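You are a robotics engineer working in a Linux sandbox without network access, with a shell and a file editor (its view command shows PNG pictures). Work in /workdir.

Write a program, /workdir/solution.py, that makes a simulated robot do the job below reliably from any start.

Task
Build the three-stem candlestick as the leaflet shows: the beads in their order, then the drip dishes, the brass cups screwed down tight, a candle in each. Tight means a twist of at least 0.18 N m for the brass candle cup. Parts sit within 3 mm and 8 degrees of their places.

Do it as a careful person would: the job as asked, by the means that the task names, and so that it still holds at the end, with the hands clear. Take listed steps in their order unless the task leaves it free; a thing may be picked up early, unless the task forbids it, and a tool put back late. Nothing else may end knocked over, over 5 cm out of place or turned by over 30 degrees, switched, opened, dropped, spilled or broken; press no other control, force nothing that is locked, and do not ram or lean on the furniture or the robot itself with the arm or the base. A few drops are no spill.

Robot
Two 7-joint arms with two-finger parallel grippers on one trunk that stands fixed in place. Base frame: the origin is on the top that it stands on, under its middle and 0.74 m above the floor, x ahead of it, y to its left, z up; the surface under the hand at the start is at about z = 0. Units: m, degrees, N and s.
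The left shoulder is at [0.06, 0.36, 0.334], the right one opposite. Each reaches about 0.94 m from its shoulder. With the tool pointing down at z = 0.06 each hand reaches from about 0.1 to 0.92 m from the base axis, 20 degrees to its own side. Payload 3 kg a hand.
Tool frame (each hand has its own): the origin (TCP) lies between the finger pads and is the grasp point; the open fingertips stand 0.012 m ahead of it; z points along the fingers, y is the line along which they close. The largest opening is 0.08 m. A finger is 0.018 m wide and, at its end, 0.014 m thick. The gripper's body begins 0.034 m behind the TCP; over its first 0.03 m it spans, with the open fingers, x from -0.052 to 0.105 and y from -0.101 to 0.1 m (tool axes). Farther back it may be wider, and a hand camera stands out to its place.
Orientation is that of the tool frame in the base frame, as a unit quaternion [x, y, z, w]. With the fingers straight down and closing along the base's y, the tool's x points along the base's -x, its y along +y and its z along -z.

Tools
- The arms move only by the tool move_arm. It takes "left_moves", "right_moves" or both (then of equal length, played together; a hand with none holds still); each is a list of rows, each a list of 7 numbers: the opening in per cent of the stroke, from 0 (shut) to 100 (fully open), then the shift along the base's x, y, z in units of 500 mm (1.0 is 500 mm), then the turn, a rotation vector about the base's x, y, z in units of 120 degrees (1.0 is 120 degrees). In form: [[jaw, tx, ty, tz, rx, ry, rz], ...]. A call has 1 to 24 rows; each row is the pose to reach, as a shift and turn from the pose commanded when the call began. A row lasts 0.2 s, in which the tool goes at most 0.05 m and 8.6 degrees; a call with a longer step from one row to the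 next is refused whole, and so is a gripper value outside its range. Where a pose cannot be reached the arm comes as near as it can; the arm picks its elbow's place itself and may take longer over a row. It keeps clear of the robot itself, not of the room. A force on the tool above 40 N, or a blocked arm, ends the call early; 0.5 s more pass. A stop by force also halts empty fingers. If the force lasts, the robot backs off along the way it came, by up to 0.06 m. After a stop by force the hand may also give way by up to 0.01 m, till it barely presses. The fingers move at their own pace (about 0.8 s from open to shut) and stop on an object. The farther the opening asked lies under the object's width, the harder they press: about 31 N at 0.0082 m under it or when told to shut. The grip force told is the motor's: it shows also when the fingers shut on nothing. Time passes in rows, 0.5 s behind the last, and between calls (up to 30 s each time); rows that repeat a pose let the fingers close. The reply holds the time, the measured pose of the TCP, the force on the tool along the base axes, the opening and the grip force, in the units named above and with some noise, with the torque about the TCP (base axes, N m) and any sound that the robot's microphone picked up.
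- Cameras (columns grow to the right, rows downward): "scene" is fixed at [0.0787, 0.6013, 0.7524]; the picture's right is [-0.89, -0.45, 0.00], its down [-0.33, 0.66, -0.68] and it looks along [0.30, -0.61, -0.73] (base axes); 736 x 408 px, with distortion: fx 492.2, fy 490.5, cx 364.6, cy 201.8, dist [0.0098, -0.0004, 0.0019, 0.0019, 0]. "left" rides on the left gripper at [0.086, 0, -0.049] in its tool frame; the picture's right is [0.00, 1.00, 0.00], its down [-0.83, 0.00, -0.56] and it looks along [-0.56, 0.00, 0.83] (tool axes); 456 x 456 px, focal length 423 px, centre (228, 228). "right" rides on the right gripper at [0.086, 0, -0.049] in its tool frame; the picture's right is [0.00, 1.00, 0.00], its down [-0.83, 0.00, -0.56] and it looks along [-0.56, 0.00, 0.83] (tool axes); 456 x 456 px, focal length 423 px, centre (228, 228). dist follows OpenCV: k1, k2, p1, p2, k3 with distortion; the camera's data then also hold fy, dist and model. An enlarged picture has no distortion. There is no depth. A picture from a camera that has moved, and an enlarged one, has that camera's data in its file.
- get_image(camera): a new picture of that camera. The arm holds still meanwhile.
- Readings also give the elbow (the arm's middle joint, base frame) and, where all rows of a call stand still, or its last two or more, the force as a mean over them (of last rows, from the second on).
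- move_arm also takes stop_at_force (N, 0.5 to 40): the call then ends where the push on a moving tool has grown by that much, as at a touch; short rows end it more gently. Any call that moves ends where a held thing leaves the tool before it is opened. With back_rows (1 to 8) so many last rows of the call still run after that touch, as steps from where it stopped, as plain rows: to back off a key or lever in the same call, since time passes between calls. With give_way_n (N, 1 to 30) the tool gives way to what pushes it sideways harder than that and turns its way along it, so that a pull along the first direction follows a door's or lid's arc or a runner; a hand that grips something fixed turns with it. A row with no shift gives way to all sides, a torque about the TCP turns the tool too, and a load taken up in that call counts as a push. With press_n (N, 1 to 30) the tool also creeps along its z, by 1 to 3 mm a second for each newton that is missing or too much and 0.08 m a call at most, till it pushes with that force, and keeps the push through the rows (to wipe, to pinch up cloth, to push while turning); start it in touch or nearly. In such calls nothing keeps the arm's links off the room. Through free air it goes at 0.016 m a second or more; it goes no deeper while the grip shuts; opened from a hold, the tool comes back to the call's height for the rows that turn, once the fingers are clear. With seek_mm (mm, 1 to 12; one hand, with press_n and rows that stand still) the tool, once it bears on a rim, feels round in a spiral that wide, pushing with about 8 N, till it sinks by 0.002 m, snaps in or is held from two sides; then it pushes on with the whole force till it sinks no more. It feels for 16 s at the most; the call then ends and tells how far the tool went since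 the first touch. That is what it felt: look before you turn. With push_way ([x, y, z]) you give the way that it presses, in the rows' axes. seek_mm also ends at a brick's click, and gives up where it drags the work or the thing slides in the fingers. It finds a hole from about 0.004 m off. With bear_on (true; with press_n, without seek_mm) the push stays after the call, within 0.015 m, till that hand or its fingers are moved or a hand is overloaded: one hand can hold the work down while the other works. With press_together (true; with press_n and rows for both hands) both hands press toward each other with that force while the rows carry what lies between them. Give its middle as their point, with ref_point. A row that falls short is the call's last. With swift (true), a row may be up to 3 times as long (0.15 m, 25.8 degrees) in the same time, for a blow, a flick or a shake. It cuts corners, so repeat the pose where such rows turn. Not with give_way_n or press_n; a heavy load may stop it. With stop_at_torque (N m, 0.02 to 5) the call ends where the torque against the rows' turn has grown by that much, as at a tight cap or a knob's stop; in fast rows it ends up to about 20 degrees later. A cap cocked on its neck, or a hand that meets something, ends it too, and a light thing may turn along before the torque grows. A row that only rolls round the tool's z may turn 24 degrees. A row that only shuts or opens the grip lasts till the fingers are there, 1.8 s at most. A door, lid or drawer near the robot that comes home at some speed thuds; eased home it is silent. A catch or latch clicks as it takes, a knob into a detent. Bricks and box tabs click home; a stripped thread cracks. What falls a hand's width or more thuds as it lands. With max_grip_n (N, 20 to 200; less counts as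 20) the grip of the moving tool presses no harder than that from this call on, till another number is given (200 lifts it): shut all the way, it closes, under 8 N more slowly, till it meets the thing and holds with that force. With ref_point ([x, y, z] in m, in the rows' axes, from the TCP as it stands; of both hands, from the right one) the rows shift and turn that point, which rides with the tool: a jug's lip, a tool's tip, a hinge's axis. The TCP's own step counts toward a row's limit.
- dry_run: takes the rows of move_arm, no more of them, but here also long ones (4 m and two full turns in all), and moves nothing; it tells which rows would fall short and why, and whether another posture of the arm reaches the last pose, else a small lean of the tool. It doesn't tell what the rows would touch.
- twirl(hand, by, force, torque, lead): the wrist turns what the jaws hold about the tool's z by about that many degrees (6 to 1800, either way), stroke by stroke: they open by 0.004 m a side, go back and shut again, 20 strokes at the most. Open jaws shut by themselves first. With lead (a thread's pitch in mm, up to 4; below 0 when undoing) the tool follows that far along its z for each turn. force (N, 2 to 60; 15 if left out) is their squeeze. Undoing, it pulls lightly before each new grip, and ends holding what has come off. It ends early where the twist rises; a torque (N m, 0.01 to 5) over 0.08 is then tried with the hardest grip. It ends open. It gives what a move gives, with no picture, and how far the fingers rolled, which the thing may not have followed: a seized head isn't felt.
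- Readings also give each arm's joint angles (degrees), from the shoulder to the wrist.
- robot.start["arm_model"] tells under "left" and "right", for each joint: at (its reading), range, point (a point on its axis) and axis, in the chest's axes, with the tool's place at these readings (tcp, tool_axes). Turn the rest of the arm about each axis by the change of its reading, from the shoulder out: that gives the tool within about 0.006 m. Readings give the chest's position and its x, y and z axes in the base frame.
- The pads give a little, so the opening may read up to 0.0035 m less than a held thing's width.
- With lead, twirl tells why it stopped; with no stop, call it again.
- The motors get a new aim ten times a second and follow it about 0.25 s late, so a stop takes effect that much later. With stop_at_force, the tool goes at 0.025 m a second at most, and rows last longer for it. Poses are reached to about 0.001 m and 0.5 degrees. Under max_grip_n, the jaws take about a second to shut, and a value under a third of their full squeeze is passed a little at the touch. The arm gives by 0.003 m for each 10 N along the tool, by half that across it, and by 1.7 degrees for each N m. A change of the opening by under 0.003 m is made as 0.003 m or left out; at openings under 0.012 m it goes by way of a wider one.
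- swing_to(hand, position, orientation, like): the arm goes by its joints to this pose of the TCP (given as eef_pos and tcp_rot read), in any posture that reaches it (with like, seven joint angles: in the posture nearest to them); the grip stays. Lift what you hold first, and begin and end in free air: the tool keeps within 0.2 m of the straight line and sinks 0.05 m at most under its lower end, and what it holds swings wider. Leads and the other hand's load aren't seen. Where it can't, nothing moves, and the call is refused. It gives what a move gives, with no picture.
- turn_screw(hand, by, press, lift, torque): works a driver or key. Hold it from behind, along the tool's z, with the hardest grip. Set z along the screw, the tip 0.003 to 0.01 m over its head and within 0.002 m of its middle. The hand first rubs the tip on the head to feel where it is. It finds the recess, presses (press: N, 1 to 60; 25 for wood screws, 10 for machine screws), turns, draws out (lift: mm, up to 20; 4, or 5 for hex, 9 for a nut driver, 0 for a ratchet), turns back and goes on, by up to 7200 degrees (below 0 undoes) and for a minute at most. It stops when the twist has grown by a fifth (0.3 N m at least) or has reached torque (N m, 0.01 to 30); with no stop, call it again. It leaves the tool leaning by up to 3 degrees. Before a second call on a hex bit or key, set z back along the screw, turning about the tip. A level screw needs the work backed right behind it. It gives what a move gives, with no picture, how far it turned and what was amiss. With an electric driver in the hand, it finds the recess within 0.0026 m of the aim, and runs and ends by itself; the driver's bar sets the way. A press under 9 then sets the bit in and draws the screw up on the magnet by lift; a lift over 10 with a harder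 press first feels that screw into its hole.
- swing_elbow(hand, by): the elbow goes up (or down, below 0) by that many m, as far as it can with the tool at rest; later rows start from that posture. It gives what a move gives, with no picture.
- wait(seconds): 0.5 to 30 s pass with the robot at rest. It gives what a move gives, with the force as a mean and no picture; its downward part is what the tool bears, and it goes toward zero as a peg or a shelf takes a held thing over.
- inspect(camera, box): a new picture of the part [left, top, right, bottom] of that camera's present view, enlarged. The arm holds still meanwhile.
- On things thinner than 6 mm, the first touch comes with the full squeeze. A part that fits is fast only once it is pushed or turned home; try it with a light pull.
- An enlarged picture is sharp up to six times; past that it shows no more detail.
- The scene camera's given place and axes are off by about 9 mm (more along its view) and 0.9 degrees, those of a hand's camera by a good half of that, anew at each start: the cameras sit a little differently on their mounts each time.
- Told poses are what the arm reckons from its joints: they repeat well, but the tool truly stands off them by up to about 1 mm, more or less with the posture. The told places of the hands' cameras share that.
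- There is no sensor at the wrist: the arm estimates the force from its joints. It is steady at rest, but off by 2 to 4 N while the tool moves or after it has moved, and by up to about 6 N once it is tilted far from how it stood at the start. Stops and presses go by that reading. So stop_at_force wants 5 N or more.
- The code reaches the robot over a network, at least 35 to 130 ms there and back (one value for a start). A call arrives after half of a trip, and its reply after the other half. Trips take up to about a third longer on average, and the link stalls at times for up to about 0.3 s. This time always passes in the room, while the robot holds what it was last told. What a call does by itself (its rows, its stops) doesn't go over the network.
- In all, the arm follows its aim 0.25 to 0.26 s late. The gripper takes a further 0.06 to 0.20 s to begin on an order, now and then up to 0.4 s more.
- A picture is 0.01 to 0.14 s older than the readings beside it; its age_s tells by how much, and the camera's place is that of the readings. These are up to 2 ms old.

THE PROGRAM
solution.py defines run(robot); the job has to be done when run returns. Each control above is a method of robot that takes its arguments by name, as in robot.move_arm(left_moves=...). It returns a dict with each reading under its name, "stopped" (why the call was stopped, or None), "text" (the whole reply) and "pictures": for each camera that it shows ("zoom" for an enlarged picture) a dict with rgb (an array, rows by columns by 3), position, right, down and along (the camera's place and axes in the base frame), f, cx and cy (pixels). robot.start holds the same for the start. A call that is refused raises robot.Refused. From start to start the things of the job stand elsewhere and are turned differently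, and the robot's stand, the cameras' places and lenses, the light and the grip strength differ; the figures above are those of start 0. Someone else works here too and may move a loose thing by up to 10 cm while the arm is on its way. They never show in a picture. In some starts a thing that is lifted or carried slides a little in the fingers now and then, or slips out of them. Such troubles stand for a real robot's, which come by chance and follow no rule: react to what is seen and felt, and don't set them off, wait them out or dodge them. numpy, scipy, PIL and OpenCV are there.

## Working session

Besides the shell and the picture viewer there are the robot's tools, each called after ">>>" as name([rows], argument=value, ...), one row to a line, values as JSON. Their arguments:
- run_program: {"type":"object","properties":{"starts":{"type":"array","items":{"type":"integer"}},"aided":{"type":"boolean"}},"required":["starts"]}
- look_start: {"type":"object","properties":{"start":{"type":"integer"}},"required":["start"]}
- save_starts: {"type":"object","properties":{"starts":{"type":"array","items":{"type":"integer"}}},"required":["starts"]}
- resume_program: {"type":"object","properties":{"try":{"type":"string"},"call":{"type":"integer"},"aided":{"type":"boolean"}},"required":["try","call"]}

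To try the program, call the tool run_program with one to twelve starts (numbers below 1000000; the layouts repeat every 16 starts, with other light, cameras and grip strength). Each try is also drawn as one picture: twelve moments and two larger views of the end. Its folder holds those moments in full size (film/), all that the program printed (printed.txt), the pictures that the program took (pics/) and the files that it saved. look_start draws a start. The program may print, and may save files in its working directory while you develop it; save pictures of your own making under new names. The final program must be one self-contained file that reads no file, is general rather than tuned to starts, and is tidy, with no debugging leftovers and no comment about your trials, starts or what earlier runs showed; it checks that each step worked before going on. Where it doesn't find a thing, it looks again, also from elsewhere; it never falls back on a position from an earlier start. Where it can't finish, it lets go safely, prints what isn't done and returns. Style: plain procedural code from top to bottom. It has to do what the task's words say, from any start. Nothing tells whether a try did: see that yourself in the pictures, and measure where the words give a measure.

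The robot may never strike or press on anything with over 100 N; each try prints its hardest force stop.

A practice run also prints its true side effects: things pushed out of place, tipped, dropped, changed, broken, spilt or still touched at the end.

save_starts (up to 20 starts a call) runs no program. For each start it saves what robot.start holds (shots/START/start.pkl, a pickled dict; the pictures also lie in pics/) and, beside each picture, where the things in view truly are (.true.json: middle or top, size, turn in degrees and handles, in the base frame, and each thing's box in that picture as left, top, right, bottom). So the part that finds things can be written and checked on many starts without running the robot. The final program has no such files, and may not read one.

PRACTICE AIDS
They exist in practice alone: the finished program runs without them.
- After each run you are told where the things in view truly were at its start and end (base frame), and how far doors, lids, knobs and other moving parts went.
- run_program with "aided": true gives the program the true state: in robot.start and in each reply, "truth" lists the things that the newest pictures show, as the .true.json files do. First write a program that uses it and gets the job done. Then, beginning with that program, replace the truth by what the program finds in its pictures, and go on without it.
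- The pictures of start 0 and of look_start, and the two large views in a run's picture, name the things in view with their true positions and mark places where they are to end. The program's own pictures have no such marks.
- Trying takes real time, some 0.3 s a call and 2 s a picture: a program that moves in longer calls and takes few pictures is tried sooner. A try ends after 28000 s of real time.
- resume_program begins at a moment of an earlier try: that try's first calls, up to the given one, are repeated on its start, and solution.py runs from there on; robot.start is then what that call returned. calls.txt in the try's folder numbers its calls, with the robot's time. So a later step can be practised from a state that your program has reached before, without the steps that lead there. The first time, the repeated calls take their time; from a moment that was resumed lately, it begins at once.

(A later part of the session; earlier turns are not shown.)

>>> run_program(starts=[128,129,130,131,132,133,134,135,136,137,138,139])

```text
start 128: the program ran to its end; ended at 1564 s after 948 calls; force stops 0; side effects: none; picture: runs/067_start128/film.png
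truly, at the start (base frame, m): green barrel bead middle [0.434, 0.318, 0.029], turned -92.0 degrees; blue round bead middle [0.467, 0.07, 0.028], turned 14.0 degrees; drip dish middle [0.275, 0.049, 0.02], turned 88.0 degrees; purple spindle bead middle [0.361, 0.172, 0.028], turned 43.0 degrees; yellow drum bead middle [0.367, -0.29, 0.027], turned -1.0 degrees; orange disc bead middle [0.368, 0.26, 0.023], turned -157.0 degrees; drip dish middle [0.196, 0.159, 0.012], turned -102.0 degrees; green barrel bead middle [0.472, -0.106, 0.029], turned -157.0 degrees; blue round bead middle [0.489, 0.162, 0.028], turned 164.0 degrees; drip dish middle [0.246, -0.119, 0.02], turned -80.0 degrees; red candle middle [0.28, -0.175, 0.053], turned -90.0 degrees; red candle middle [0.28, -0.225, 0.053], turned -90.0 degrees; red candle middle [0.28, -0.275, 0.053], turned -90.0 degrees; brass candle cup middle [0.293, 0.155, 0.026], turned 0.0 degrees; brass candle cup middle [0.278, 0.204, 0.026], turned -4.0 degrees; brass candle cup middle [0.189, 0.288, 0.014], turned 58.0 degrees
truly, at the end (base frame, m): green barrel bead middle [0.385, 0.091, 0.059], turned -163.0 degrees; blue round bead middle [0.383, -0.09, 0.092], turned 13.0 degrees; drip dish middle [0.385, 0.09, 0.116], turned 77.0 degrees; purple spindle bead middle [0.383, 0.0, 0.058], turned -7.0 degrees; yellow drum bead middle [0.384, 0.001, 0.089], turned -12.0 degrees; orange disc bead middle [0.383, 0.0, 0.115], turned -67.0 degrees; drip dish middle [0.384, 0.0, 0.134], turned -154.0 degrees; green barrel bead middle [0.382, -0.09, 0.059], turned 33.0 degrees; blue round bead middle [0.385, 0.089, 0.092], turned 134.0 degrees; drip dish middle [0.382, -0.09, 0.116], turned -40.0 degrees; red candle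 middle [0.382, -0.09, 0.169], turned -140.0 degrees; red candle middle [0.385, 0.09, 0.169], turned 30.0 degrees; red candle middle [0.383, 0.0, 0.187], turned 30.0 degrees; brass candle cup middle [0.385, 0.09, 0.131], turned -2.0 degrees; brass candle cup middle [0.383, -0.09, 0.131], turned 4.0 degrees; brass candle cup middle [0.384, 0.0, 0.149], turned 57.0 degrees

start 129: the program ran to its end; ended at 1517 s after 898 calls; force stops 0; side effects: none; picture: runs/067_start129/film.png
truly, at the start (base frame, m): green barrel bead middle [0.438, 0.246, 0.029], turned 26.0 degrees; blue round bead middle [0.483, -0.094, 0.028], turned -102.0 degrees; drip dish middle [0.222, 0.067, 0.02], turned -174.0 degrees; purple spindle bead middle [0.392, 0.132, 0.028], turned -95.0 degrees; yellow drum bead middle [0.352, -0.355, 0.027], turned 81.0 degrees; orange disc bead middle [0.375, 0.22, 0.023], turned -90.0 degrees; drip dish middle [0.27, -0.05, 0.02], turned -90.0 degrees; green barrel bead middle [0.376, -0.243, 0.029], turned 7.0 degrees; blue round bead middle [0.485, 0.054, 0.028], turned -79.0 degrees; drip dish middle [0.217, -0.157, 0.02], turned 162.0 degrees; red candle middle [0.28, -0.225, 0.053], turned -90.0 degrees; red candle middle [0.28, -0.275, 0.053], turned -90.0 degrees; red candle middle [0.28, -0.325, 0.053], turned -90.0 degrees; brass candle cup middle [0.171, 0.13, 0.014], turned 68.0 degrees; brass candle cup middle [0.281, 0.195, 0.026], turned -138.0 degrees; brass candle cup middle [0.23, 0.202, 0.026], turned 178.0 degrees
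truly, at the end (base frame, m): green barrel bead middle [0.385, 0.04, 0.059], turned -25.0 degrees; blue round bead middle [0.384, -0.14, 0.092], turned 108.0 degrees; drip dish middle [0.385, 0.04, 0.116], turned 145.0 degrees; purple spindle bead middle [0.384, -0.049, 0.058], turned 155.0 degrees; yellow drum bead middle [0.384, -0.05, 0.089], turned 162.0 degrees; orange disc bead middle [0.384, -0.05, 0.115], turned 79.0 degrees; drip dish middle [0.384, -0.14, 0.116], turned 150.0 degrees; green barrel bead middle [0.383, -0.139, 0.059], turned 7.0 degrees; blue round bead middle [0.384, 0.04, 0.092], turned -80.0 degrees; drip dish middle [0.384, -0.05, 0.134], turned -168.0 degrees; red candle middle [0.384, -0.14, 0.169], turned -140.0 degrees; red candle middle [0.384, 0.04, 0.169], turned 10.0 degrees; red candle middle [0.384, -0.05, 0.187], turned -160.0 degrees; brass candle cup middle [0.384, -0.14, 0.131], turned 49.0 degrees; brass candle cup middle [0.384, 0.04, 0.131], turned 129.0 degrees; brass candle cup middle [0.384, -0.05, 0.149], turned -69.0 degrees

start 130: the program ran to its end; ended at 1781 s after 1025 calls; force stops 0; side effects: none; picture: runs/067_start130/film.png
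truly, at the start (base frame, m): green barrel bead middle [0.485, 0.258, 0.029], turned 21.0 degrees; blue round bead middle [0.483, -0.131, 0.028], turned -158.0 degrees; drip dish middle [0.217, 0.094, 0.02], turned 36.0 degrees; purple spindle bead middle [0.385, 0.178, 0.028], turned -118.0 degrees; yellow drum bead middle [0.415, -0.313, 0.027], turned -163.0 degrees; orange disc bead middle [0.374, 0.31, 0.023], turned -173.0 degrees; drip dish middle [0.236, 0.0, 0.02], turned -113.0 degrees; green barrel bead middle [0.518, -0.024, 0.018], turned 90.0 degrees; blue round bead middle [0.527, 0.164, 0.02], turned -55.0 degrees; red candle middle [0.28, -0.175, 0.053], turned -90.0 degrees; red candle middle [0.28, -0.225, 0.053], turned -90.0 degrees; brass candle cup middle [0.313, 0.147, 0.026], turned 32.0 degrees; brass candle cup middle [0.314, 0.356, 0.017], turned 92.0 degrees; brass candle cup middle [0.227, 0.288, 0.026], turned -6.0 degrees; candlestick leaflet middle [0.635, 0.0, 0.133], turned -90.0 degrees; candlestick base middle [0.385, 0.0, 0.076], turned -90.0 degrees
truly, at the end (base frame, m): green barrel bead middle [0.385, -0.089, 0.059], turned -130.0 degrees; blue round bead middle [0.385, -0.09, 0.092], turned -138.0 degrees; drip dish middle [0.385, 0.091, 0.116], turned 147.0 degrees; purple spindle bead middle [0.386, 0.0, 0.058], turned 132.0 degrees; yellow drum bead middle [0.385, 0.0, 0.089], turned -93.0 degrees; orange disc bead middle [0.385, 0.001, 0.115], turned 27.0 degrees; drip dish middle [0.386, -0.09, 0.116], turned -124.0 degrees; green barrel bead middle [0.385, 0.09, 0.059], turned -66.0 degrees; blue round bead middle [0.385, 0.091, 0.092], turned 106.0 degrees; drip dish middle [0.386, 0.001, 0.134], turned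 -113.0 degrees; red candle middle [0.385, -0.089, 0.169], turned -20.0 degrees; red candle middle [0.384, 0.091, 0.169], turned 20.0 degrees; red candle middle [0.385, 0.0, 0.187], turned 20.0 degrees; brass candle cup middle [0.385, 0.09, 0.131], turned 71.0 degrees; brass candle cup middle [0.385, -0.09, 0.131], turned 90.0 degrees; brass candle cup middle [0.385, 0.0, 0.149], turned -94.0 degrees

start 131: the program ran to its end; ended at 1929 s after 1235 calls; force stops 0; side effects: none; picture: runs/067_start131/film.png
truly, at the start (base frame, m): green barrel bead middle [0.442, 0.235, 0.029], turned -147.0 degrees; blue round bead middle [0.484, 0.002, 0.028], turned -46.0 degrees; drip dish middle [0.288, 0.078, 0.02], turned -23.0 degrees; purple spindle bead middle [0.427, 0.12, 0.028], turned 109.0 degrees; yellow drum bead middle [0.445, -0.365, 0.027], turned 75.0 degrees; orange disc bead middle [0.375, 0.22, 0.023], turned -90.0 degrees; drip dish middle [0.27, -0.05, 0.02], turned -90.0 degrees; green barrel bead middle [0.526, -0.258, 0.018], turned -92.0 degrees; blue round bead middle [0.493, 0.156, 0.028], turned 3.0 degrees; drip dish middle [0.197, -0.245, 0.013], turned -167.0 degrees; red candle middle [0.28, -0.225, 0.053], turned -90.0 degrees; red candle middle [0.28, -0.275, 0.053], turned -90.0 degrees; red candle middle [0.28, -0.325, 0.053], turned -90.0 degrees; brass candle cup middle [0.186, 0.129, 0.014], turned -161.0 degrees; brass candle cup middle [0.371, 0.31, 0.014], turned -156.0 degrees; brass candle cup middle [0.319, 0.229, 0.026], turned 26.0 degrees
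truly, at the end (base frame, m): green barrel bead middle [0.384, -0.141, 0.059], turned -67.0 degrees; blue round bead middle [0.384, -0.141, 0.092], turned 154.0 degrees; drip dish middle [0.385, 0.04, 0.116], turned -94.0 degrees; purple spindle bead middle [0.384, -0.05, 0.058], turned 139.0 degrees; yellow drum bead middle [0.385, -0.051, 0.089], turned 115.0 degrees; orange disc bead middle [0.385, -0.05, 0.115], turned -88.0 degrees; drip dish middle [0.384, -0.14, 0.116], turned -81.0 degrees; green barrel bead middle [0.385, 0.04, 0.059], turned 161.0 degrees; blue round bead middle [0.384, 0.04, 0.092], turned 24.0 degrees; drip dish middle [0.385, -0.05, 0.134], turned -159.0 degrees; red candle middle [0.383, -0.14, 0.169], turned -60.0 degrees; red candle middle [0.384, 0.04, 0.169], turned -90.0 degrees; red candle middle [0.384, -0.05, 0.187], turned -101.0 degrees; brass candle cup middle [0.384, -0.14, 0.131], turned -85.0 degrees; brass candle cup middle [0.384, -0.05, 0.149], turned -4.0 degrees; brass candle cup middle [0.384, 0.04, 0.131], turned 61.0 degrees
orange for stem 2: the orange part is not where it was
cup for stem 2: stopped while lifting a part: stopped in row 5 (right hand): the held thing left the tool; the commanded pose is now the measured one
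cup for stem 2: the right arm was stopped on its way: stopped in row 17 (right hand): the held thing left the tool; the commanded pose is now the measured one
cup for stem 2: the left arm was stopped on its way: stopped in row 4 (left hand): the held thing left the tool; the commanded pose is now the measured one

start 132: the program ran to its end; ended at 1532 s after 943 calls; force stops 0; side effects: none; picture: runs/067_start132/film.png
truly, at the start (base frame, m): green barrel bead middle [0.49, 0.263, 0.029], turned 140.0 degrees; blue round bead middle [0.411, -0.227, 0.028], turned -78.0 degrees; drip dish middle [0.225, -0.019, 0.02], turned 131.0 degrees; purple spindle bead middle [0.466, 0.001, 0.028], turned 169.0 degrees; yellow drum bead middle [0.348, -0.338, 0.027], turned -5.0 degrees; orange disc bead middle [0.375, 0.22, 0.023], turned -90.0 degrees; drip dish middle [0.226, -0.102, 0.02], turned 76.0 degrees; green barrel bead middle [0.462, 0.072, 0.029], turned -5.0 degrees; blue round bead middle [0.467, -0.125, 0.028], turned -16.0 degrees; drip dish middle [0.193, -0.251, 0.011], turned -69.0 degrees; red candle middle [0.28, -0.225, 0.053], turned -90.0 degrees; red candle middle [0.28, -0.275, 0.053], turned -90.0 degrees; red candle middle [0.28, -0.325, 0.053], turned -90.0 degrees; brass candle cup middle [0.228, 0.062, 0.026], turned -5.0 degrees; brass candle cup middle [0.221, 0.15, 0.026], turned -3.0 degrees; brass candle cup middle [0.188, 0.255, 0.014], turned 104.0 degrees
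truly, at the end (base frame, m): green barrel bead middle [0.385, 0.04, 0.059], turned 99.0 degrees; blue round bead middle [0.385, 0.04, 0.092], turned -79.0 degrees; drip dish middle [0.385, 0.04, 0.116], turned -130.0 degrees; purple spindle bead middle [0.384, -0.05, 0.058], turned 118.0 degrees; yellow drum bead middle [0.383, -0.049, 0.089], turned -176.0 degrees; orange disc bead middle [0.383, -0.05, 0.115], turned -150.0 degrees; drip dish middle [0.382, -0.14, 0.116], turned -25.0 degrees; green barrel bead middle [0.382, -0.14, 0.059], turned -26.0 degrees; drip dish middle [0.383, -0.05, 0.134], turned -14.0 degrees; red candle middle [0.383, -0.14, 0.169], turned -141.0 degrees; red candle middle [0.385, 0.04, 0.169], turned 10.0 degrees; red candle middle [0.384, -0.049, 0.187], turned -159.0 degrees; brass candle cup middle [0.383, -0.14, 0.131], turned 58.0 degrees; brass candle cup middle [0.385, 0.04, 0.131], turned 69.0 degrees; brass candle cup middle [0.384, -0.05, 0.149], turned 72.0 degrees

start 133: the program ran to its end; ended at 1836 s after 1116 calls; force stops 0; side effects: none; picture: runs/067_start133/film.png
truly, at the start (base frame, m): green barrel bead middle [0.45, 0.22, 0.029], turned -90.0 degrees; blue round bead middle [0.414, -0.227, 0.028], turned 9.0 degrees; drip dish middle [0.207, 0.137, 0.016], turned -64.0 degrees; purple spindle bead middle [0.348, 0.138, 0.028], turned 23.0 degrees; yellow drum bead middle [0.534, -0.366, 0.015], turned -86.0 degrees; orange disc bead middle [0.375, 0.22, 0.023], turned -90.0 degrees; drip dish middle [0.188, -0.218, 0.008], turned 129.0 degrees; green barrel bead middle [0.481, -0.134, 0.029], turned 65.0 degrees; blue round bead middle [0.487, 0.13, 0.028], turned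 -123.0 degrees; drip dish middle [0.268, -0.035, 0.02], turned -111.0 degrees; red candle middle [0.28, -0.225, 0.053], turned -90.0 degrees; red candle middle [0.28, -0.275, 0.053], turned -90.0 degrees; red candle middle [0.28, -0.325, 0.053], turned -90.0 degrees; brass candle cup middle [0.176, 0.066, 0.017], turned 169.0 degrees; brass candle cup middle [0.188, 0.34, 0.014], turned -68.0 degrees; brass candle cup middle [0.232, 0.222, 0.026], turned 82.0 degrees
truly, at the end (base frame, m): green barrel bead middle [0.384, 0.039, 0.059], turned -130.0 degrees; blue round bead middle [0.384, -0.141, 0.092], turned -24.0 degrees; drip dish middle [0.384, -0.051, 0.134], turned -73.0 degrees; purple spindle bead middle [0.384, -0.051, 0.058], turned 3.0 degrees; yellow drum bead middle [0.384, -0.051, 0.089], turned 14.0 degrees; orange disc bead middle [0.384, -0.051, 0.115], turned -34.0 degrees; drip dish middle [0.385, 0.039, 0.116], turned 109.0 degrees; green barrel bead middle [0.384, -0.141, 0.059], turned -115.0 degrees; blue round bead middle [0.385, 0.039, 0.092], turned -143.0 degrees; drip dish middle [0.385, -0.141, 0.116], turned 116.0 degrees; red candle middle [0.384, -0.14, 0.169], turned -140.0 degrees; red candle middle [0.384, 0.039, 0.169], turned -50.0 degrees; red candle middle [0.384, -0.051, 0.187], turned -158.0 degrees; brass candle cup middle [0.384, -0.141, 0.131], turned 60.0 degrees; brass candle cup middle [0.384, -0.051, 0.149], turned -173.0 degrees; brass candle cup middle [0.384, 0.039, 0.131], turned 9.0 degrees
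orange for stem 2: the orange part is not where it was
dish for stem 1: stopped while lifting a part: stopped in row 4 (right hand): the held thing left the tool; the commanded pose is now the measured one
dish for stem 2: stopped while lifting a part: stopped in row 4 (left hand): the held thing left the tool; the commanded pose is now the measured one

start 134: the program ran to its end; ended at 1637 s after 941 calls; force stops 0; side effects: none; picture: runs/067_start134/film.png
truly, at the start (base frame, m): green barrel bead middle [0.479, 0.252, 0.029], turned 103.0 degrees; blue round bead middle [0.399, -0.221, 0.028], turned 125.0 degrees; drip dish middle [0.206, 0.013, 0.016], turned -42.0 degrees; purple spindle bead middle [0.375, 0.14, 0.028], turned -90.0 degrees; yellow drum bead middle [0.416, -0.316, 0.027], turned -171.0 degrees; orange disc bead middle [0.402, 0.216, 0.023], turned -66.0 degrees; drip dish middle [0.246, -0.102, 0.02], turned 38.0 degrees; green barrel bead middle [0.476, -0.147, 0.029], turned -93.0 degrees; blue round bead middle [0.476, 0.139, 0.028], turned -126.0 degrees; drip dish middle [0.181, -0.216, 0.008], turned 84.0 degrees; red candle middle [0.28, -0.225, 0.053], turned -90.0 degrees; red candle middle [0.28, -0.275, 0.053], turned -90.0 degrees; red candle middle [0.28, -0.325, 0.053], turned -90.0 degrees; brass candle cup middle [0.232, 0.114, 0.026], turned 144.0 degrees; brass candle cup middle [0.319, 0.182, 0.026], turned -157.0 degrees; brass candle cup middle [0.234, 0.246, 0.026], turned 4.0 degrees
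truly, at the end (base frame, m): green barrel bead middle [0.389, 0.04, 0.059], turned 82.0 degrees; blue round bead middle [0.384, -0.14, 0.092], turned -176.0 degrees; drip dish middle [0.387, -0.051, 0.134], turned 62.0 degrees; purple spindle bead middle [0.386, -0.051, 0.058], turned -81.0 degrees; yellow drum bead middle [0.387, -0.05, 0.089], turned 148.0 degrees; orange disc bead middle [0.387, -0.05, 0.115], turned -37.0 degrees; drip dish middle [0.384, -0.14, 0.116], turned 96.0 degrees; green barrel bead middle [0.384, -0.14, 0.059], turned -124.0 degrees; blue round bead middle [0.388, 0.04, 0.092], turned -107.0 degrees; drip dish middle [0.388, 0.039, 0.116], turned 113.0 degrees; red candle middle [0.384, -0.141, 0.169], turned -70.0 degrees; red candle middle [0.389, 0.039, 0.169], turned -90.0 degrees; red candle middle [0.386, -0.05, 0.187], turned -158.0 degrees; brass candle cup middle [0.388, 0.04, 0.131], turned 64.0 degrees; brass candle cup middle [0.384, -0.14, 0.131], turned 11.0 degrees; brass candle cup middle [0.386, -0.05, 0.149], turned 6.0 degrees

start 135: the program ran to its end; ended at 1765 s after 1040 calls; force stops 0; side effects: none; picture: runs/067_start135/film.png
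truly, at the start (base frame, m): green barrel bead middle [0.431, 0.295, 0.029], turned -178.0 degrees; blue round bead middle [0.391, -0.202, 0.028], turned 101.0 degrees; drip dish middle [0.167, 0.031, 0.02], turned 55.0 degrees; purple spindle bead middle [0.46, 0.158, 0.019], turned 20.0 degrees; yellow drum bead middle [0.33, -0.288, 0.027], turned -94.0 degrees; orange disc bead middle [0.316, 0.225, 0.023], turned -19.0 degrees; drip dish middle [0.136, 0.15, 0.008], turned 1.0 degrees; green barrel bead middle [0.438, 0.015, 0.029], turned -61.0 degrees; blue round bead middle [0.44, 0.084, 0.028], turned 36.0 degrees; drip dish middle [0.153, -0.111, 0.015], turned -68.0 degrees; red candle middle [0.23, -0.175, 0.053], turned -90.0 degrees; red candle middle [0.23, -0.225, 0.053], turned -90.0 degrees; red candle middle [0.23, -0.275, 0.053], turned -90.0 degrees; brass candle cup middle [0.242, -0.008, 0.026], turned 8.0 degrees; brass candle cup middle [0.095, 0.201, 0.014], turned 10.0 degrees; brass candle cup middle [0.243, 0.279, 0.026], turned -15.0 degrees
truly, at the end (base frame, m): green barrel bead middle [0.334, 0.09, 0.059], turned 172.0 degrees; blue round bead middle [0.334, -0.09, 0.092], turned 90.0 degrees; drip dish middle [0.334, -0.089, 0.116], turned -46.0 degrees; purple spindle bead middle [0.334, 0.0, 0.058], turned 71.0 degrees; yellow drum bead middle [0.334, 0.0, 0.089], turned -114.0 degrees; orange disc bead middle [0.334, 0.0, 0.115], turned -130.0 degrees; drip dish middle [0.335, 0.091, 0.116], turned -140.0 degrees; green barrel bead middle [0.334, -0.09, 0.059], turned 119.0 degrees; blue round bead middle [0.335, 0.091, 0.092], turned 105.0 degrees; drip dish middle [0.335, 0.001, 0.134], turned 174.0 degrees; red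 candle middle [0.334, -0.09, 0.169], turned -140.0 degrees; red candle middle [0.334, 0.09, 0.169], turned -1.0 degrees; red candle middle [0.334, 0.0, 0.187], turned 161.0 degrees; brass candle cup middle [0.335, 0.09, 0.131], turned -51.0 degrees; brass candle cup middle [0.333, -0.09, 0.131], turned 147.0 degrees; brass candle cup middle [0.334, 0.0, 0.149], turned -164.0 degrees

start 136: the program ran to its end; ended at 1771 s after 1069 calls; force stops 0; side effects: none; picture: runs/067_start136/film.png
truly, at the start (base frame, m): green barrel bead middle [0.452, 0.087, 0.029], turned -143.0 degrees; blue round bead middle [0.442, -0.355, 0.028], turned -86.0 degrees; drip dish middle [0.193, -0.306, 0.011], turned -180.0 degrees; purple spindle bead middle [0.49, -0.151, 0.028], turned -69.0 degrees; yellow drum bead middle [0.361, -0.398, 0.027], turned 47.0 degrees; orange disc bead middle [0.375, 0.12, 0.023], turned -90.0 degrees; drip dish middle [0.242, -0.149, 0.02], turned 140.0 degrees; green barrel bead middle [0.522, -0.23, 0.019], turned -87.0 degrees; blue round bead middle [0.48, -0.043, 0.028], turned -72.0 degrees; drip dish middle [0.27, -0.24, 0.02], turned -90.0 degrees; red candle middle [0.28, -0.325, 0.053], turned -90.0 degrees; red candle middle [0.28, -0.375, 0.053], turned -90.0 degrees; red candle middle [0.28, -0.425, 0.053], turned -90.0 degrees; brass candle cup middle [0.224, 0.01, 0.026], turned -93.0 degrees; brass candle cup middle [0.231, 0.095, 0.026], turned -118.0 degrees; brass candle cup middle [0.335, 0.219, 0.014], turned 140.0 degrees
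truly, at the end (base frame, m): green barrel bead middle [0.384, -0.24, 0.059], turned -104.0 degrees; drip dish middle [0.384, -0.149, 0.134], turned -123.0 degrees; purple spindle bead middle [0.384, -0.149, 0.058], turned 81.0 degrees; yellow drum bead middle [0.384, -0.15, 0.089], turned 76.0 degrees; orange disc bead middle [0.384, -0.149, 0.115], turned -50.0 degrees; drip dish middle [0.386, -0.06, 0.116], turned 129.0 degrees; green barrel bead middle [0.385, -0.06, 0.059], turned 61.0 degrees; blue round bead middle [0.385, -0.06, 0.092], turned 107.0 degrees; drip dish middle [0.384, -0.241, 0.116], turned -21.0 degrees; red candle middle [0.384, -0.24, 0.169], turned -150.0 degrees; red candle middle [0.385, -0.06, 0.169], turned 170.0 degrees; red candle middle [0.384, -0.15, 0.187], turned -19.0 degrees; brass candle cup middle [0.384, -0.24, 0.131], turned 20.0 degrees; brass candle cup middle [0.385, -0.06, 0.131], turned 80.0 degrees; brass candle cup middle [0.385, -0.15, 0.149], turned -160.0 degrees; orange t-shirt middle [0.364, 0.432, 0.032], its own corners (two of the hem, then the upper outer ends) [[0.359, 0.511, 0.001], [0.368, 0.439, 0.001], [0.266, 0.383, 0.001], [0.441, 0.487, 0.001]], the middle of its top edge [0.342, 0.348, 0.005], 21% lying open

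start 137: the program ran to its end; ended at 1668 s after 996 calls; force stops 0; side effects: none; picture: runs/067_start137/film.png
truly, at the start (base frame, m): green barrel bead middle [0.56, 0.254, 0.017], turned 179.0 degrees; blue round bead middle [0.359, -0.261, 0.028], turned -163.0 degrees; drip dish middle [0.217, -0.179, 0.02], turned -76.0 degrees; purple spindle bead middle [0.375, 0.14, 0.028], turned -90.0 degrees; yellow drum bead middle [0.487, -0.295, 0.027], turned -114.0 degrees; orange disc bead middle [0.375, 0.22, 0.023], turned -90.0 degrees; drip dish middle [0.175, 0.125, 0.008], turned 11.0 degrees; green barrel bead middle [0.475, -0.079, 0.029], turned -76.0 degrees; blue round bead middle [0.482, 0.084, 0.028], turned -154.0 degrees; drip dish middle [0.279, -0.073, 0.02], turned -103.0 degrees; red candle middle [0.28, -0.225, 0.053], turned -90.0 degrees; red candle middle [0.28, -0.275, 0.053], turned -90.0 degrees; red candle middle [0.28, -0.325, 0.053], turned -90.0 degrees; brass candle cup middle [0.27, 0.062, 0.026], turned -63.0 degrees; brass candle cup middle [0.326, 0.295, 0.014], turned -37.0 degrees; brass candle cup middle [0.311, 0.228, 0.026], turned 3.0 degrees
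truly, at the end (base frame, m): green barrel bead middle [0.383, 0.04, 0.059], turned 128.0 degrees; blue round bead middle [0.384, -0.14, 0.092], turned -53.0 degrees; drip dish middle [0.383, -0.05, 0.134], turned -65.0 degrees; purple spindle bead middle [0.384, -0.05, 0.058], turned -50.0 degrees; yellow drum bead middle [0.384, -0.05, 0.089], turned -164.0 degrees; orange disc bead middle [0.384, -0.05, 0.115], turned -100.0 degrees; drip dish middle [0.383, 0.04, 0.116], turned -135.0 degrees; green barrel bead middle [0.385, -0.14, 0.059], turned -25.0 degrees; blue round bead middle [0.383, 0.04, 0.092], turned 127.0 degrees; drip dish middle [0.384, -0.14, 0.116], turned -123.0 degrees; red candle middle [0.385, -0.14, 0.169], turned -60.0 degrees; red candle middle [0.384, 0.041, 0.169], turned -80.0 degrees; red candle middle [0.385, -0.05, 0.187], turned -159.0 degrees; brass candle cup middle [0.385, -0.14, 0.131], turned 157.0 degrees; brass candle cup middle [0.384, -0.05, 0.149], turned -128.0 degrees; brass candle cup middle [0.384, 0.04, 0.131], turned 61.0 degrees
cup for stem 1: stopped while lifting a part: stopped in row 5 (right hand): the held thing left the tool; the commanded pose is now the measured one

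start 138: the program ran to its end; ended at 1915 s after 1167 calls; force stops 0; side effects: none; picture: runs/067_start138/film.png
truly, at the start (base frame, m): green barrel bead middle [0.477, 0.234, 0.029], turned 75.0 degrees; blue round bead middle [0.521, -0.111, 0.02], turned 96.0 degrees; drip dish middle [0.247, 0.091, 0.02], turned -45.0 degrees; purple spindle bead middle [0.481, 0.017, 0.028], turned -55.0 degrees; yellow drum bead middle [0.475, -0.329, 0.027], turned 147.0 degrees; orange disc bead middle [0.38, 0.265, 0.023], turned 76.0 degrees; drip dish middle [0.228, -0.035, 0.02], turned 0.0 degrees; green barrel bead middle [0.472, -0.264, 0.029], turned -113.0 degrees; blue round bead middle [0.487, 0.144, 0.028], turned -62.0 degrees; drip dish middle [0.259, -0.164, 0.02], turned 31.0 degrees; red candle middle [0.28, -0.225, 0.053], turned -90.0 degrees; red candle middle [0.28, -0.275, 0.053], turned -90.0 degrees; red candle middle [0.28, -0.325, 0.053], turned -90.0 degrees; brass candle cup middle [0.313, -0.096, 0.026], turned 173.0 degrees; brass candle cup middle [0.237, 0.166, 0.026], turned -27.0 degrees; candlestick leaflet middle [0.635, -0.05, 0.133], turned -90.0 degrees
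truly, at the end (base frame, m): green barrel bead middle [0.385, 0.041, 0.059], turned 165.0 degrees; blue round bead middle [0.385, 0.041, 0.092], turned 171.0 degrees; drip dish middle [0.385, 0.041, 0.116], turned -36.0 degrees; purple spindle bead middle [0.384, -0.049, 0.058], turned -116.0 degrees; yellow drum bead middle [0.385, -0.049, 0.089], turned -153.0 degrees; orange disc bead middle [0.384, -0.049, 0.115], turned 175.0 degrees; drip dish middle [0.384, -0.049, 0.134], turned -41.0 degrees; green barrel bead middle [0.383, -0.139, 0.059], turned -41.0 degrees; blue round bead middle [0.383, -0.139, 0.092], turned 58.0 degrees; drip dish middle [0.383, -0.14, 0.116], turned 91.0 degrees; red candle middle [0.383, -0.14, 0.169], turned -141.0 degrees; red candle middle [0.385, 0.041, 0.169], turned 10.0 degrees; red candle middle [0.384, -0.05, 0.187], turned -158.0 degrees; brass candle cup middle [0.385, 0.041, 0.131], turned -117.0 degrees; brass candle cup middle [0.383, -0.139, 0.131], turned 94.0 degrees; brass candle cup middle [0.384, -0.049, 0.149], turned 128.0 degrees
green for stem 1: the green part is not where it was
green for stem 1: the left arm was stopped on its way: stopped in row 5 (left hand): the held thing left the tool; the commanded pose is now the measured one

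start 139: the program ran to its end; ended at 2018 s after 1179 calls; force stops 0; side effects: none; picture: runs/067_start139/film.png
truly, at the start (base frame, m): green barrel bead middle [0.447, 0.251, 0.029], turned 31.0 degrees; blue round bead middle [0.469, -0.101, 0.028], turned -121.0 degrees; drip dish middle [0.209, 0.04, 0.017], turned 40.0 degrees; purple spindle bead middle [0.486, 0.075, 0.028], turned -176.0 degrees; yellow drum bead middle [0.32, -0.368, 0.027], turned 178.0 degrees; orange disc bead middle [0.354, 0.221, 0.023], turned -168.0 degrees; drip dish middle [0.232, -0.095, 0.02], turned -12.0 degrees; green barrel bead middle [0.417, -0.268, 0.029], turned 49.0 degrees; blue round bead middle [0.397, 0.149, 0.028], turned 117.0 degrees; drip dish middle [0.184, -0.26, 0.008], turned 91.0 degrees; red candle middle [0.28, -0.225, 0.053], turned -90.0 degrees; red candle middle [0.28, -0.275, 0.053], turned -90.0 degrees; red candle middle [0.28, -0.325, 0.053], turned -90.0 degrees; brass candle cup middle [0.291, 0.13, 0.026], turned 137.0 degrees; brass candle cup middle [0.259, 0.184, 0.026], turned 169.0 degrees; candlestick leaflet middle [0.625, -0.06, 0.133], turned -91.0 degrees
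truly, at the end (base frame, m): green barrel bead middle [0.384, 0.039, 0.059], turned -19.0 degrees; blue round bead middle [0.384, -0.141, 0.092], turned 89.0 degrees; drip dish middle [0.383, 0.039, 0.116], turned 4.0 degrees; purple spindle bead middle [0.384, -0.051, 0.058], turned 174.0 degrees; yellow drum bead middle [0.384, -0.05, 0.089], turned 159.0 degrees; orange disc bead middle [0.384, -0.05, 0.115], turned 33.0 degrees; drip dish middle [0.384, -0.14, 0.116], turned -122.0 degrees; green barrel bead middle [0.384, -0.14, 0.059], turned 80.0 degrees; blue round bead middle [0.384, 0.039, 0.092], turned 128.0 degrees; drip dish middle [0.384, -0.051, 0.134], turned -32.0 degrees; red candle middle [0.28, -0.225, 0.053], turned -90.0 degrees; red candle middle [0.28, -0.275, 0.053], turned -90.0 degrees; red candle middle [0.28, -0.325, 0.053], turned -90.0 degrees; brass candle cup middle [0.384, 0.039, 0.131], turned 58.0 degrees; brass candle cup middle [0.384, -0.141, 0.131], turned 83.0 degrees; brass candle cup middle [0.142, 0.286, 0.014], turned 28.0 degrees
cup for stem 2: the fingers did not close on the cup part as they should
cup for stem 2: no cup part is to be found within reach
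cup for stem 2: no cup part is to be found within reach
cup for stem 2: no cup part is to be found within reach
cup for stem 2: no cup part is to be found within reach
cup for stem 2: no cup part is to be found within reach
cup for stem 2: no cup part is to be found within reach
cup for stem 2: no cup part is to be found within reach
cup for stem 2: no cup part is to be found within reach
not done: cup on stem 2
not done: candle on stem 1
not done: candle on stem 3
not done: candle on stem 2
```

View /workdir/runs/067_start139/film.png

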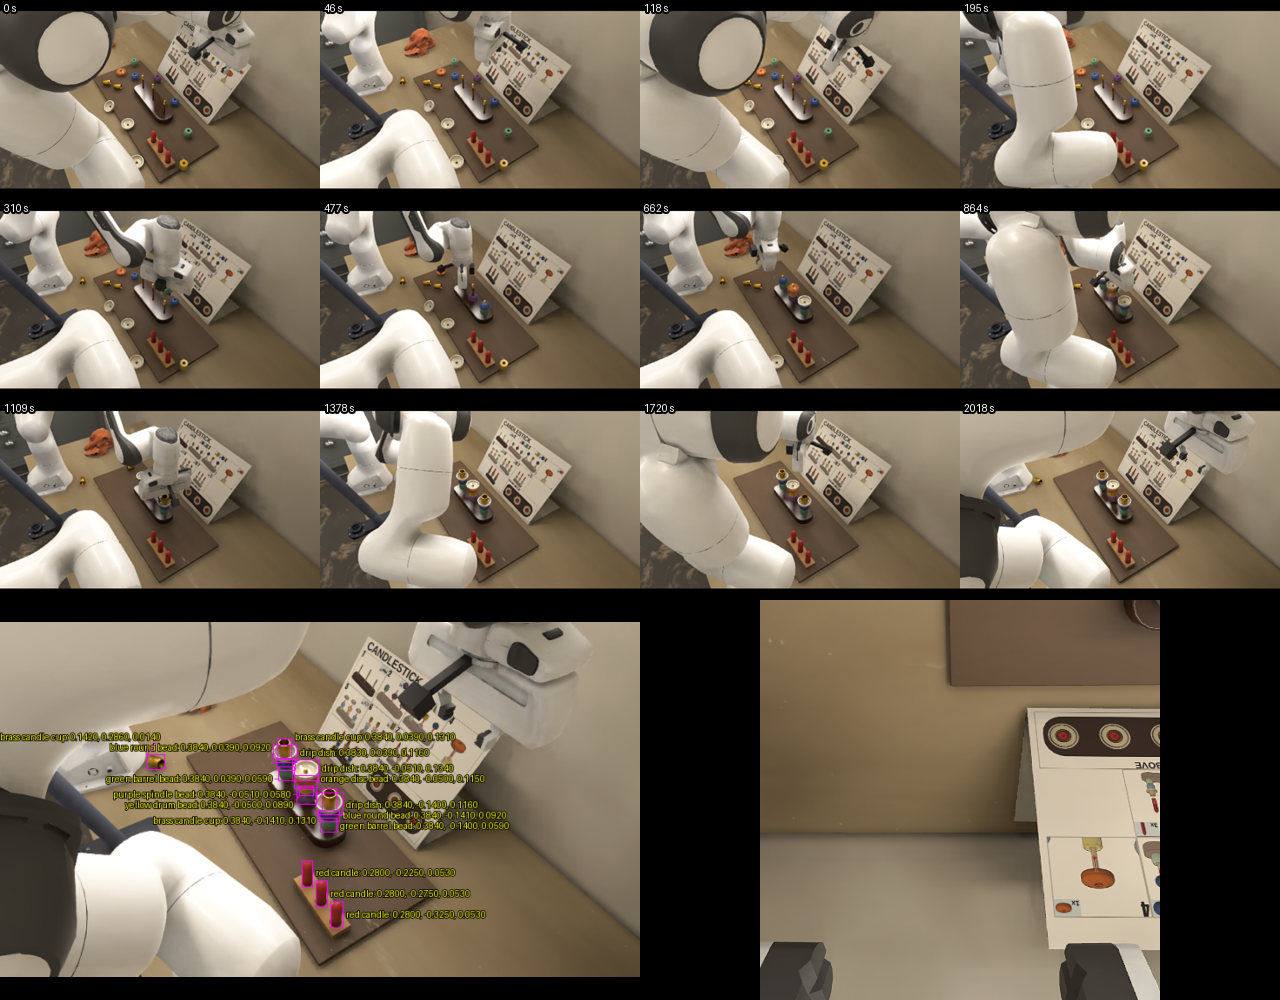

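```bash
cd /workdir; cat dev/span.py dev/off.py; tail -n 260 runs/067_start139/calls.txt | awk '{printf "%s:%s:%s  ", $1,$2,$4} END{print ""}' | cut -c1-3500; ls runs/067_start139/pics | wc -l; ls runs/067_start139/pics | tail -5
```

```text
# montage of the program's pictures between two robot times:  span.py run t0 t1 [zoom] [cols] [size]
import sys,glob,os,cv2,numpy as np,json
run,t0,t1=sys.argv[1],float(sys.argv[2]),float(sys.argv[3]); zoom=len(sys.argv)>4 and sys.argv[4]=='1'
cols=int(sys.argv[5]) if len(sys.argv)>5 else 6; size=int(sys.argv[6]) if len(sys.argv)>6 else 300
C=[(int(l.split()[0]),float(l.split()[1]),l.split()[3]) for l in open(f'/workdir/runs/{run}/calls.txt') if l[0].isdigit()]
F=sorted([f for f in glob.glob(f'/workdir/runs/{run}/pics/*.json') if 'true' not in f and '/000_' not in f],key=lambda f:int(os.path.basename(f).split('_')[0]))
N=[c for c in C if c[2] in('inspect','get_image')]; print(len(F),len(N))
ims=[]
for f,c in zip(F,N):
    if t0<=c[1]<=t1 and (zoom or c[2]=='get_image'):
        im=cv2.resize(cv2.imread(f[:-4]+'png'),(size,size),interpolation=cv2.INTER_AREA); d=json.load(open(f))
        cv2.putText(im,f"{c[0]} {c[1]:.0f}s {os.path.basename(f)[-10:-5]} "+' '.join(f'{v:.2f}' for v in d['position']),(3,14),0,.42,(0,255,255),1,cv2.LINE_AA); ims.append(im)
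ims+=[ims[0]*0]*(-len(ims)%cols)
cv2.imwrite('/workdir/view/a.png',np.vstack([np.hstack(ims[i:i+cols]) for i in range(0,len(ims),cols)]))
print(' '.join(f'{c[0]}:{c[1]:.0f}:{c[2][:5]}' for c in C if t0<=c[1]<=t1 and c[2] not in('inspect','wait')))
# offline: restore a dumped world
import pickle,ast,re,time,numpy as np
exec(open('/workdir/dev/lib.py').read()); NOTES=False
np.set_printoptions(precision=3,suppress=True,linewidth=200)
def dumps(run):
    f=open(f'/workdir/runs/{run}/worlds.pkl','rb'); out=[]
    try:
        while True: out.append(pickle.load(f))
    except EOFError: return out
def load(run,call_no):
    n,tag,w=[d for d in dumps(run) if d[0]<=call_no][-1]
    world.clear(); world.update(w); R={'t':0}
    for l in open(f'/workdir/runs/{run}/moves.txt'):
        m=re.match(r'(\d+) \S+ \S+ (\w+) (\[.*?\]) (\[.*?\]) (\S+)',l)
        if int(m.group(1))<=call_no:
            h=m.group(2); R[h+'_joint angles']=ast.literal_eval(m.group(4)); R[h+'_grip_width']=float(m.group(5))
            T=forward(h,np.radians(R[h+'_joint angles']))[0][0]; R[h+'_eef_pos']=ast.literal_eval(m.group(3)); R[h+'_tcp_rot']=Rotation.from_matrix(T[:3,:3]).as_quat()
    world['readings']=R
    return tag
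import json,glob,os
def view_at(run,n):
    F=sorted([f for f in glob.glob(f'/workdir/runs/{run}/pics/*.json') if 'true' not in f and '/000_' not in f],key=lambda f:int(os.path.basename(f).split('_')[0]))
    N=[c for c,_,k in calls_of(run) if k in('inspect','get_image')]; N=N[-len(F):]
    k=N.index(n); f=F[k]; d=json.load(open(f)); rgb=cv2.imread(f[:-4]+'png')[...,::-1].copy()
    while 'zoom' in F[k]: k-=1
    hand='left' if 'left' in F[k] else 'right'
    T=pose(d['position'],Rotation.from_matrix(np.column_stack([d['right'],d['down'],d['along']])).as_matrix())
    return {'hand':hand,'rgb':rgb,'told':T,'f':d['f'],'middle':np.array([d['cx'],d['cy']])-.5,'tool':T@np.linalg.inv(CAMERA_MOUNT),'opening':.04}
def calls_of(run): return [(int(l.split()[0]),float(l.split()[1]),l.split()[3]) for l in open(f'/workdir/runs/{run}/calls.txt') if l[0].isdigit()]
def drawn(view,name,c,a):
    im=view['rgb'][...,::-1].copy(); P,N,W=edge_points(KINDS[name],np.array([c]),np.array([a]),camera_pose(view)[:3,3])
    for p,w in zip(project(view,P[0]),W[0]):
        if w>0: cv2.circle(im,tuple(int(v) for v in (p*8).round()),12,(0,0,255),-1,cv2.LINE_AA,3)
    return im
920:1519.8:move_arm  921:1520.9:wait  922:1521.0:get_image  923:1521.1:inspect  924:1550.7:wait  925:1552.3:move_arm  926:1554.7:swing_to  927:1555.8:wait  928:1555.8:get_image  929:1556.0:inspect  930:1556.3:inspect  931:1557.5:wait  932:1557.6:get_image  933:1557.8:inspect  934:1560.2:swing_to  935:1561.2:wait  936:1561.3:get_image  937:1561.5:inspect  938:1563.8:swing_to  939:1565.0:wait  940:1565.1:get_image  941:1567.6:swing_to  942:1568.7:wait  943:1568.8:get_image  944:1571.5:swing_to  945:1572.5:wait  946:1572.7:get_image  947:1576.4:swing_to  948:1578.6:swing_to  949:1579.8:move_arm  950:1581.1:swing_to  951:1582.2:wait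  952:1582.3:get_image  953:1584.9:swing_to  954:1586.0:wait  955:1586.1:get_image  956:1592.6:swing_to  957:1593.7:wait  958:1593.8:get_image  959:1593.9:inspect  960:1597.8:swing_to  961:1599.1:swing_to  962:1599.9:move_arm  963:1601.0:wait  964:1601.1:get_image  965:1601.2:inspect  966:1629.8:wait  967:1631.4:move_arm  968:1634.4:swing_to  969:1635.5:wait  970:1635.6:get_image  971:1635.8:inspect  972:1636.0:inspect  973:1637.2:wait  974:1637.3:get_image  975:1637.5:inspect  976:1639.7:swing_to  977:1640.8:wait  978:1640.9:get_image  979:1641.0:inspect  980:1643.3:swing_to  981:1644.4:wait  982:1644.5:get_image  983:1646.6:swing_to  984:1647.7:wait  985:1647.8:get_image  986:1650.3:swing_to  987:1651.4:wait  988:1651.5:get_image  989:1653.7:swing_to  990:1655.2:swing_to  991:1656.5:move_arm  992:1657.7:swing_to  993:1658.5:move_arm  994:1659.6:wait  995:1659.7:get_image  996:1660.9:move_arm  997:1663.0:swing_to  998:1664.1:wait  999:1664.2:get_image  1000:1671.7:swing_to  1001:1672.8:wait  1002:1672.9:get_image  1003:1673.0:inspect  1004:1676.9:swing_to  1005:1678.2:swing_to  1006:1679.8:move_arm  1007:1680.9:wait  1008:1681.0:get_image  1009:1681.1:inspect  1010:1709.2:wait  1011:1711.4:move_arm  1012:1713.7:swing_to  1013:1714.8:wait  1014:1714.9:get_image  1015:1715.1:inspect  1016:1715.3:inspect  1017:1716.8:wait  1018:1716.9:get_image  1019:1717.0:inspect  1020:1719.2:swing_to  1021:1720.3:wait  1022:1720.4:get_image  1023:1720.5:inspect  1024:1723.4:swing_to  1025:1724.5:wait  1026:1724.6:get_image  1027:1727.3:swing_to  1028:1728.4:wait  1029:1728.5:get_image  1030:1731.1:swing_to  1031:1732.2:wait  1032:1732.3:get_image  1033:1734.4:swing_to  1034:1736.5:swing_to  1035:1737.7:move_arm  1036:1739.0:swing_to  1037:1739.8:move_arm  1038:1740.9:wait  1039:1741.0:get_image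  1040:1743.4:swing_to  1041:1744.5:wait  1042:1744.6:get_image  1043:1751.0:swing_to  1044:1752.1:wait  1045:1752.2:get_image  1046:1752.3:inspect  1047:1756.3:swing_to  1048:1757.7:swing_to  1049:1758.6:move_arm  1050:1759.7:wait  1051:1759.8:get_image  1052:1759.9:inspect  1053:1787.5:wait  1054:1789.0:move_arm  1055:1791.6:swing_to  1056:1792.7:wait  1057:1792.8:get_image  1058:1793.0:inspect  1059:1793.3:inspect  1060:1794.5:wait  1061:1794.6:get_image  1062:1794.7:inspect  1063:1796.9:swing_to  1064:1798.0:wait  1065:1798.1:get_image  1066:1798.2:inspect  1067:1800.5:swing_to  1068:1801.6:wait  1069:1801.7:get_image  1070:1804.5:swing_to  1071:1805.6:wait  1072:1805.7:get_image  1073:1808.0:swing_to  1074:1809.1:wait  1075:1809.2:get_image  1076:1811.9:swing_to  1077:1813.4:move_arm  1078:1814.7:swing_to  1079:1815.8:wait  1080:1815.9:get_image  1081:1818.3:swing_to  1082:1819.4:wait  1083:1819.5:get_image  1084:1825.7:swing_to  1085:1826.8:wait  1086:1826.8:get_image  1087:1826.9:inspect  1088:1831.0:swing_to  1089:1832.2:swing_to  
768
994_zoom.png
997_right.json
997_right.png
998_zoom.json
998_zoom.png
```

```bash
cd /workdir; python3 dev/span.py 067_start139 1215 1380 1 6 260 | cut -c1-2500
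```

```text
381 381
790:1215:move_ 791:1220:swing 792:1221:move_ 793:1221:dry_r 795:1222:get_i 797:1224:move_ 798:1226:move_ 799:1228:move_ 800:1229:move_ 801:1232:move_ 802:1233:move_ 803:1234:move_ 804:1234:dry_r 806:1235:get_i 808:1236:move_ 809:1240:move_ 810:1243:move_ 811:1308:twirl 812:1347:twirl 813:1348:move_ 814:1349:move_ 815:1352:swing 817:1353:get_i 821:1355:get_i 823:1357:swing 825:1358:get_i 827:1374:move_ 828:1378:swing 829:1379:move_ 830:1380:move_
```

View /workdir/view/a.png

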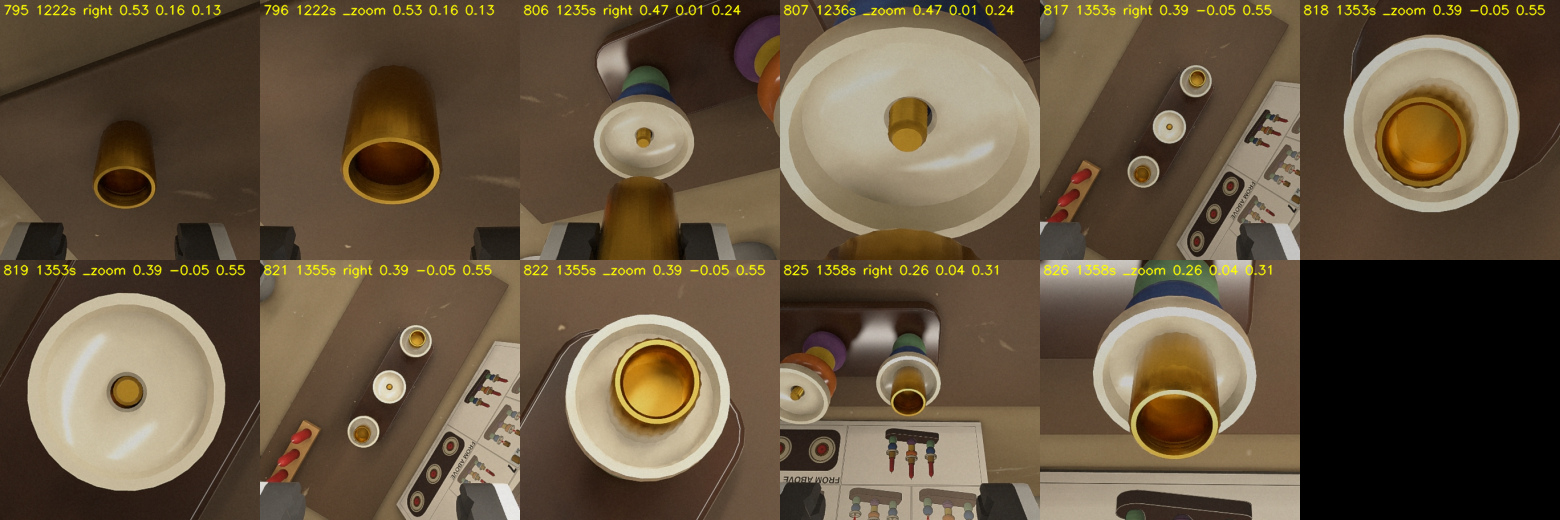

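```bash
cd /workdir; python3 dev/span.py 067_start139 1378 1460 1 6 260 | cut -c1-2500
```

```text
381 381
828:1378:swing 829:1379:move_ 830:1380:move_ 831:1380:dry_r 833:1381:get_i 835:1382:move_ 836:1385:move_ 837:1388:move_ 838:1389:move_ 840:1393:move_ 841:1396:swing 843:1397:get_i 847:1399:get_i 849:1401:swing 851:1403:get_i 853:1405:swing 855:1406:get_i 856:1408:swing 858:1409:get_i 859:1412:swing 861:1413:get_i 862:1417:swing 863:1418:swing 864:1419:move_ 865:1421:swing 866:1421:move_ 868:1423:get_i 869:1425:swing 871:1426:get_i 872:1433:swing 874:1434:get_i 876:1438:swing 877:1440:swing 878:1440:move_ 880:1442:get_i
```

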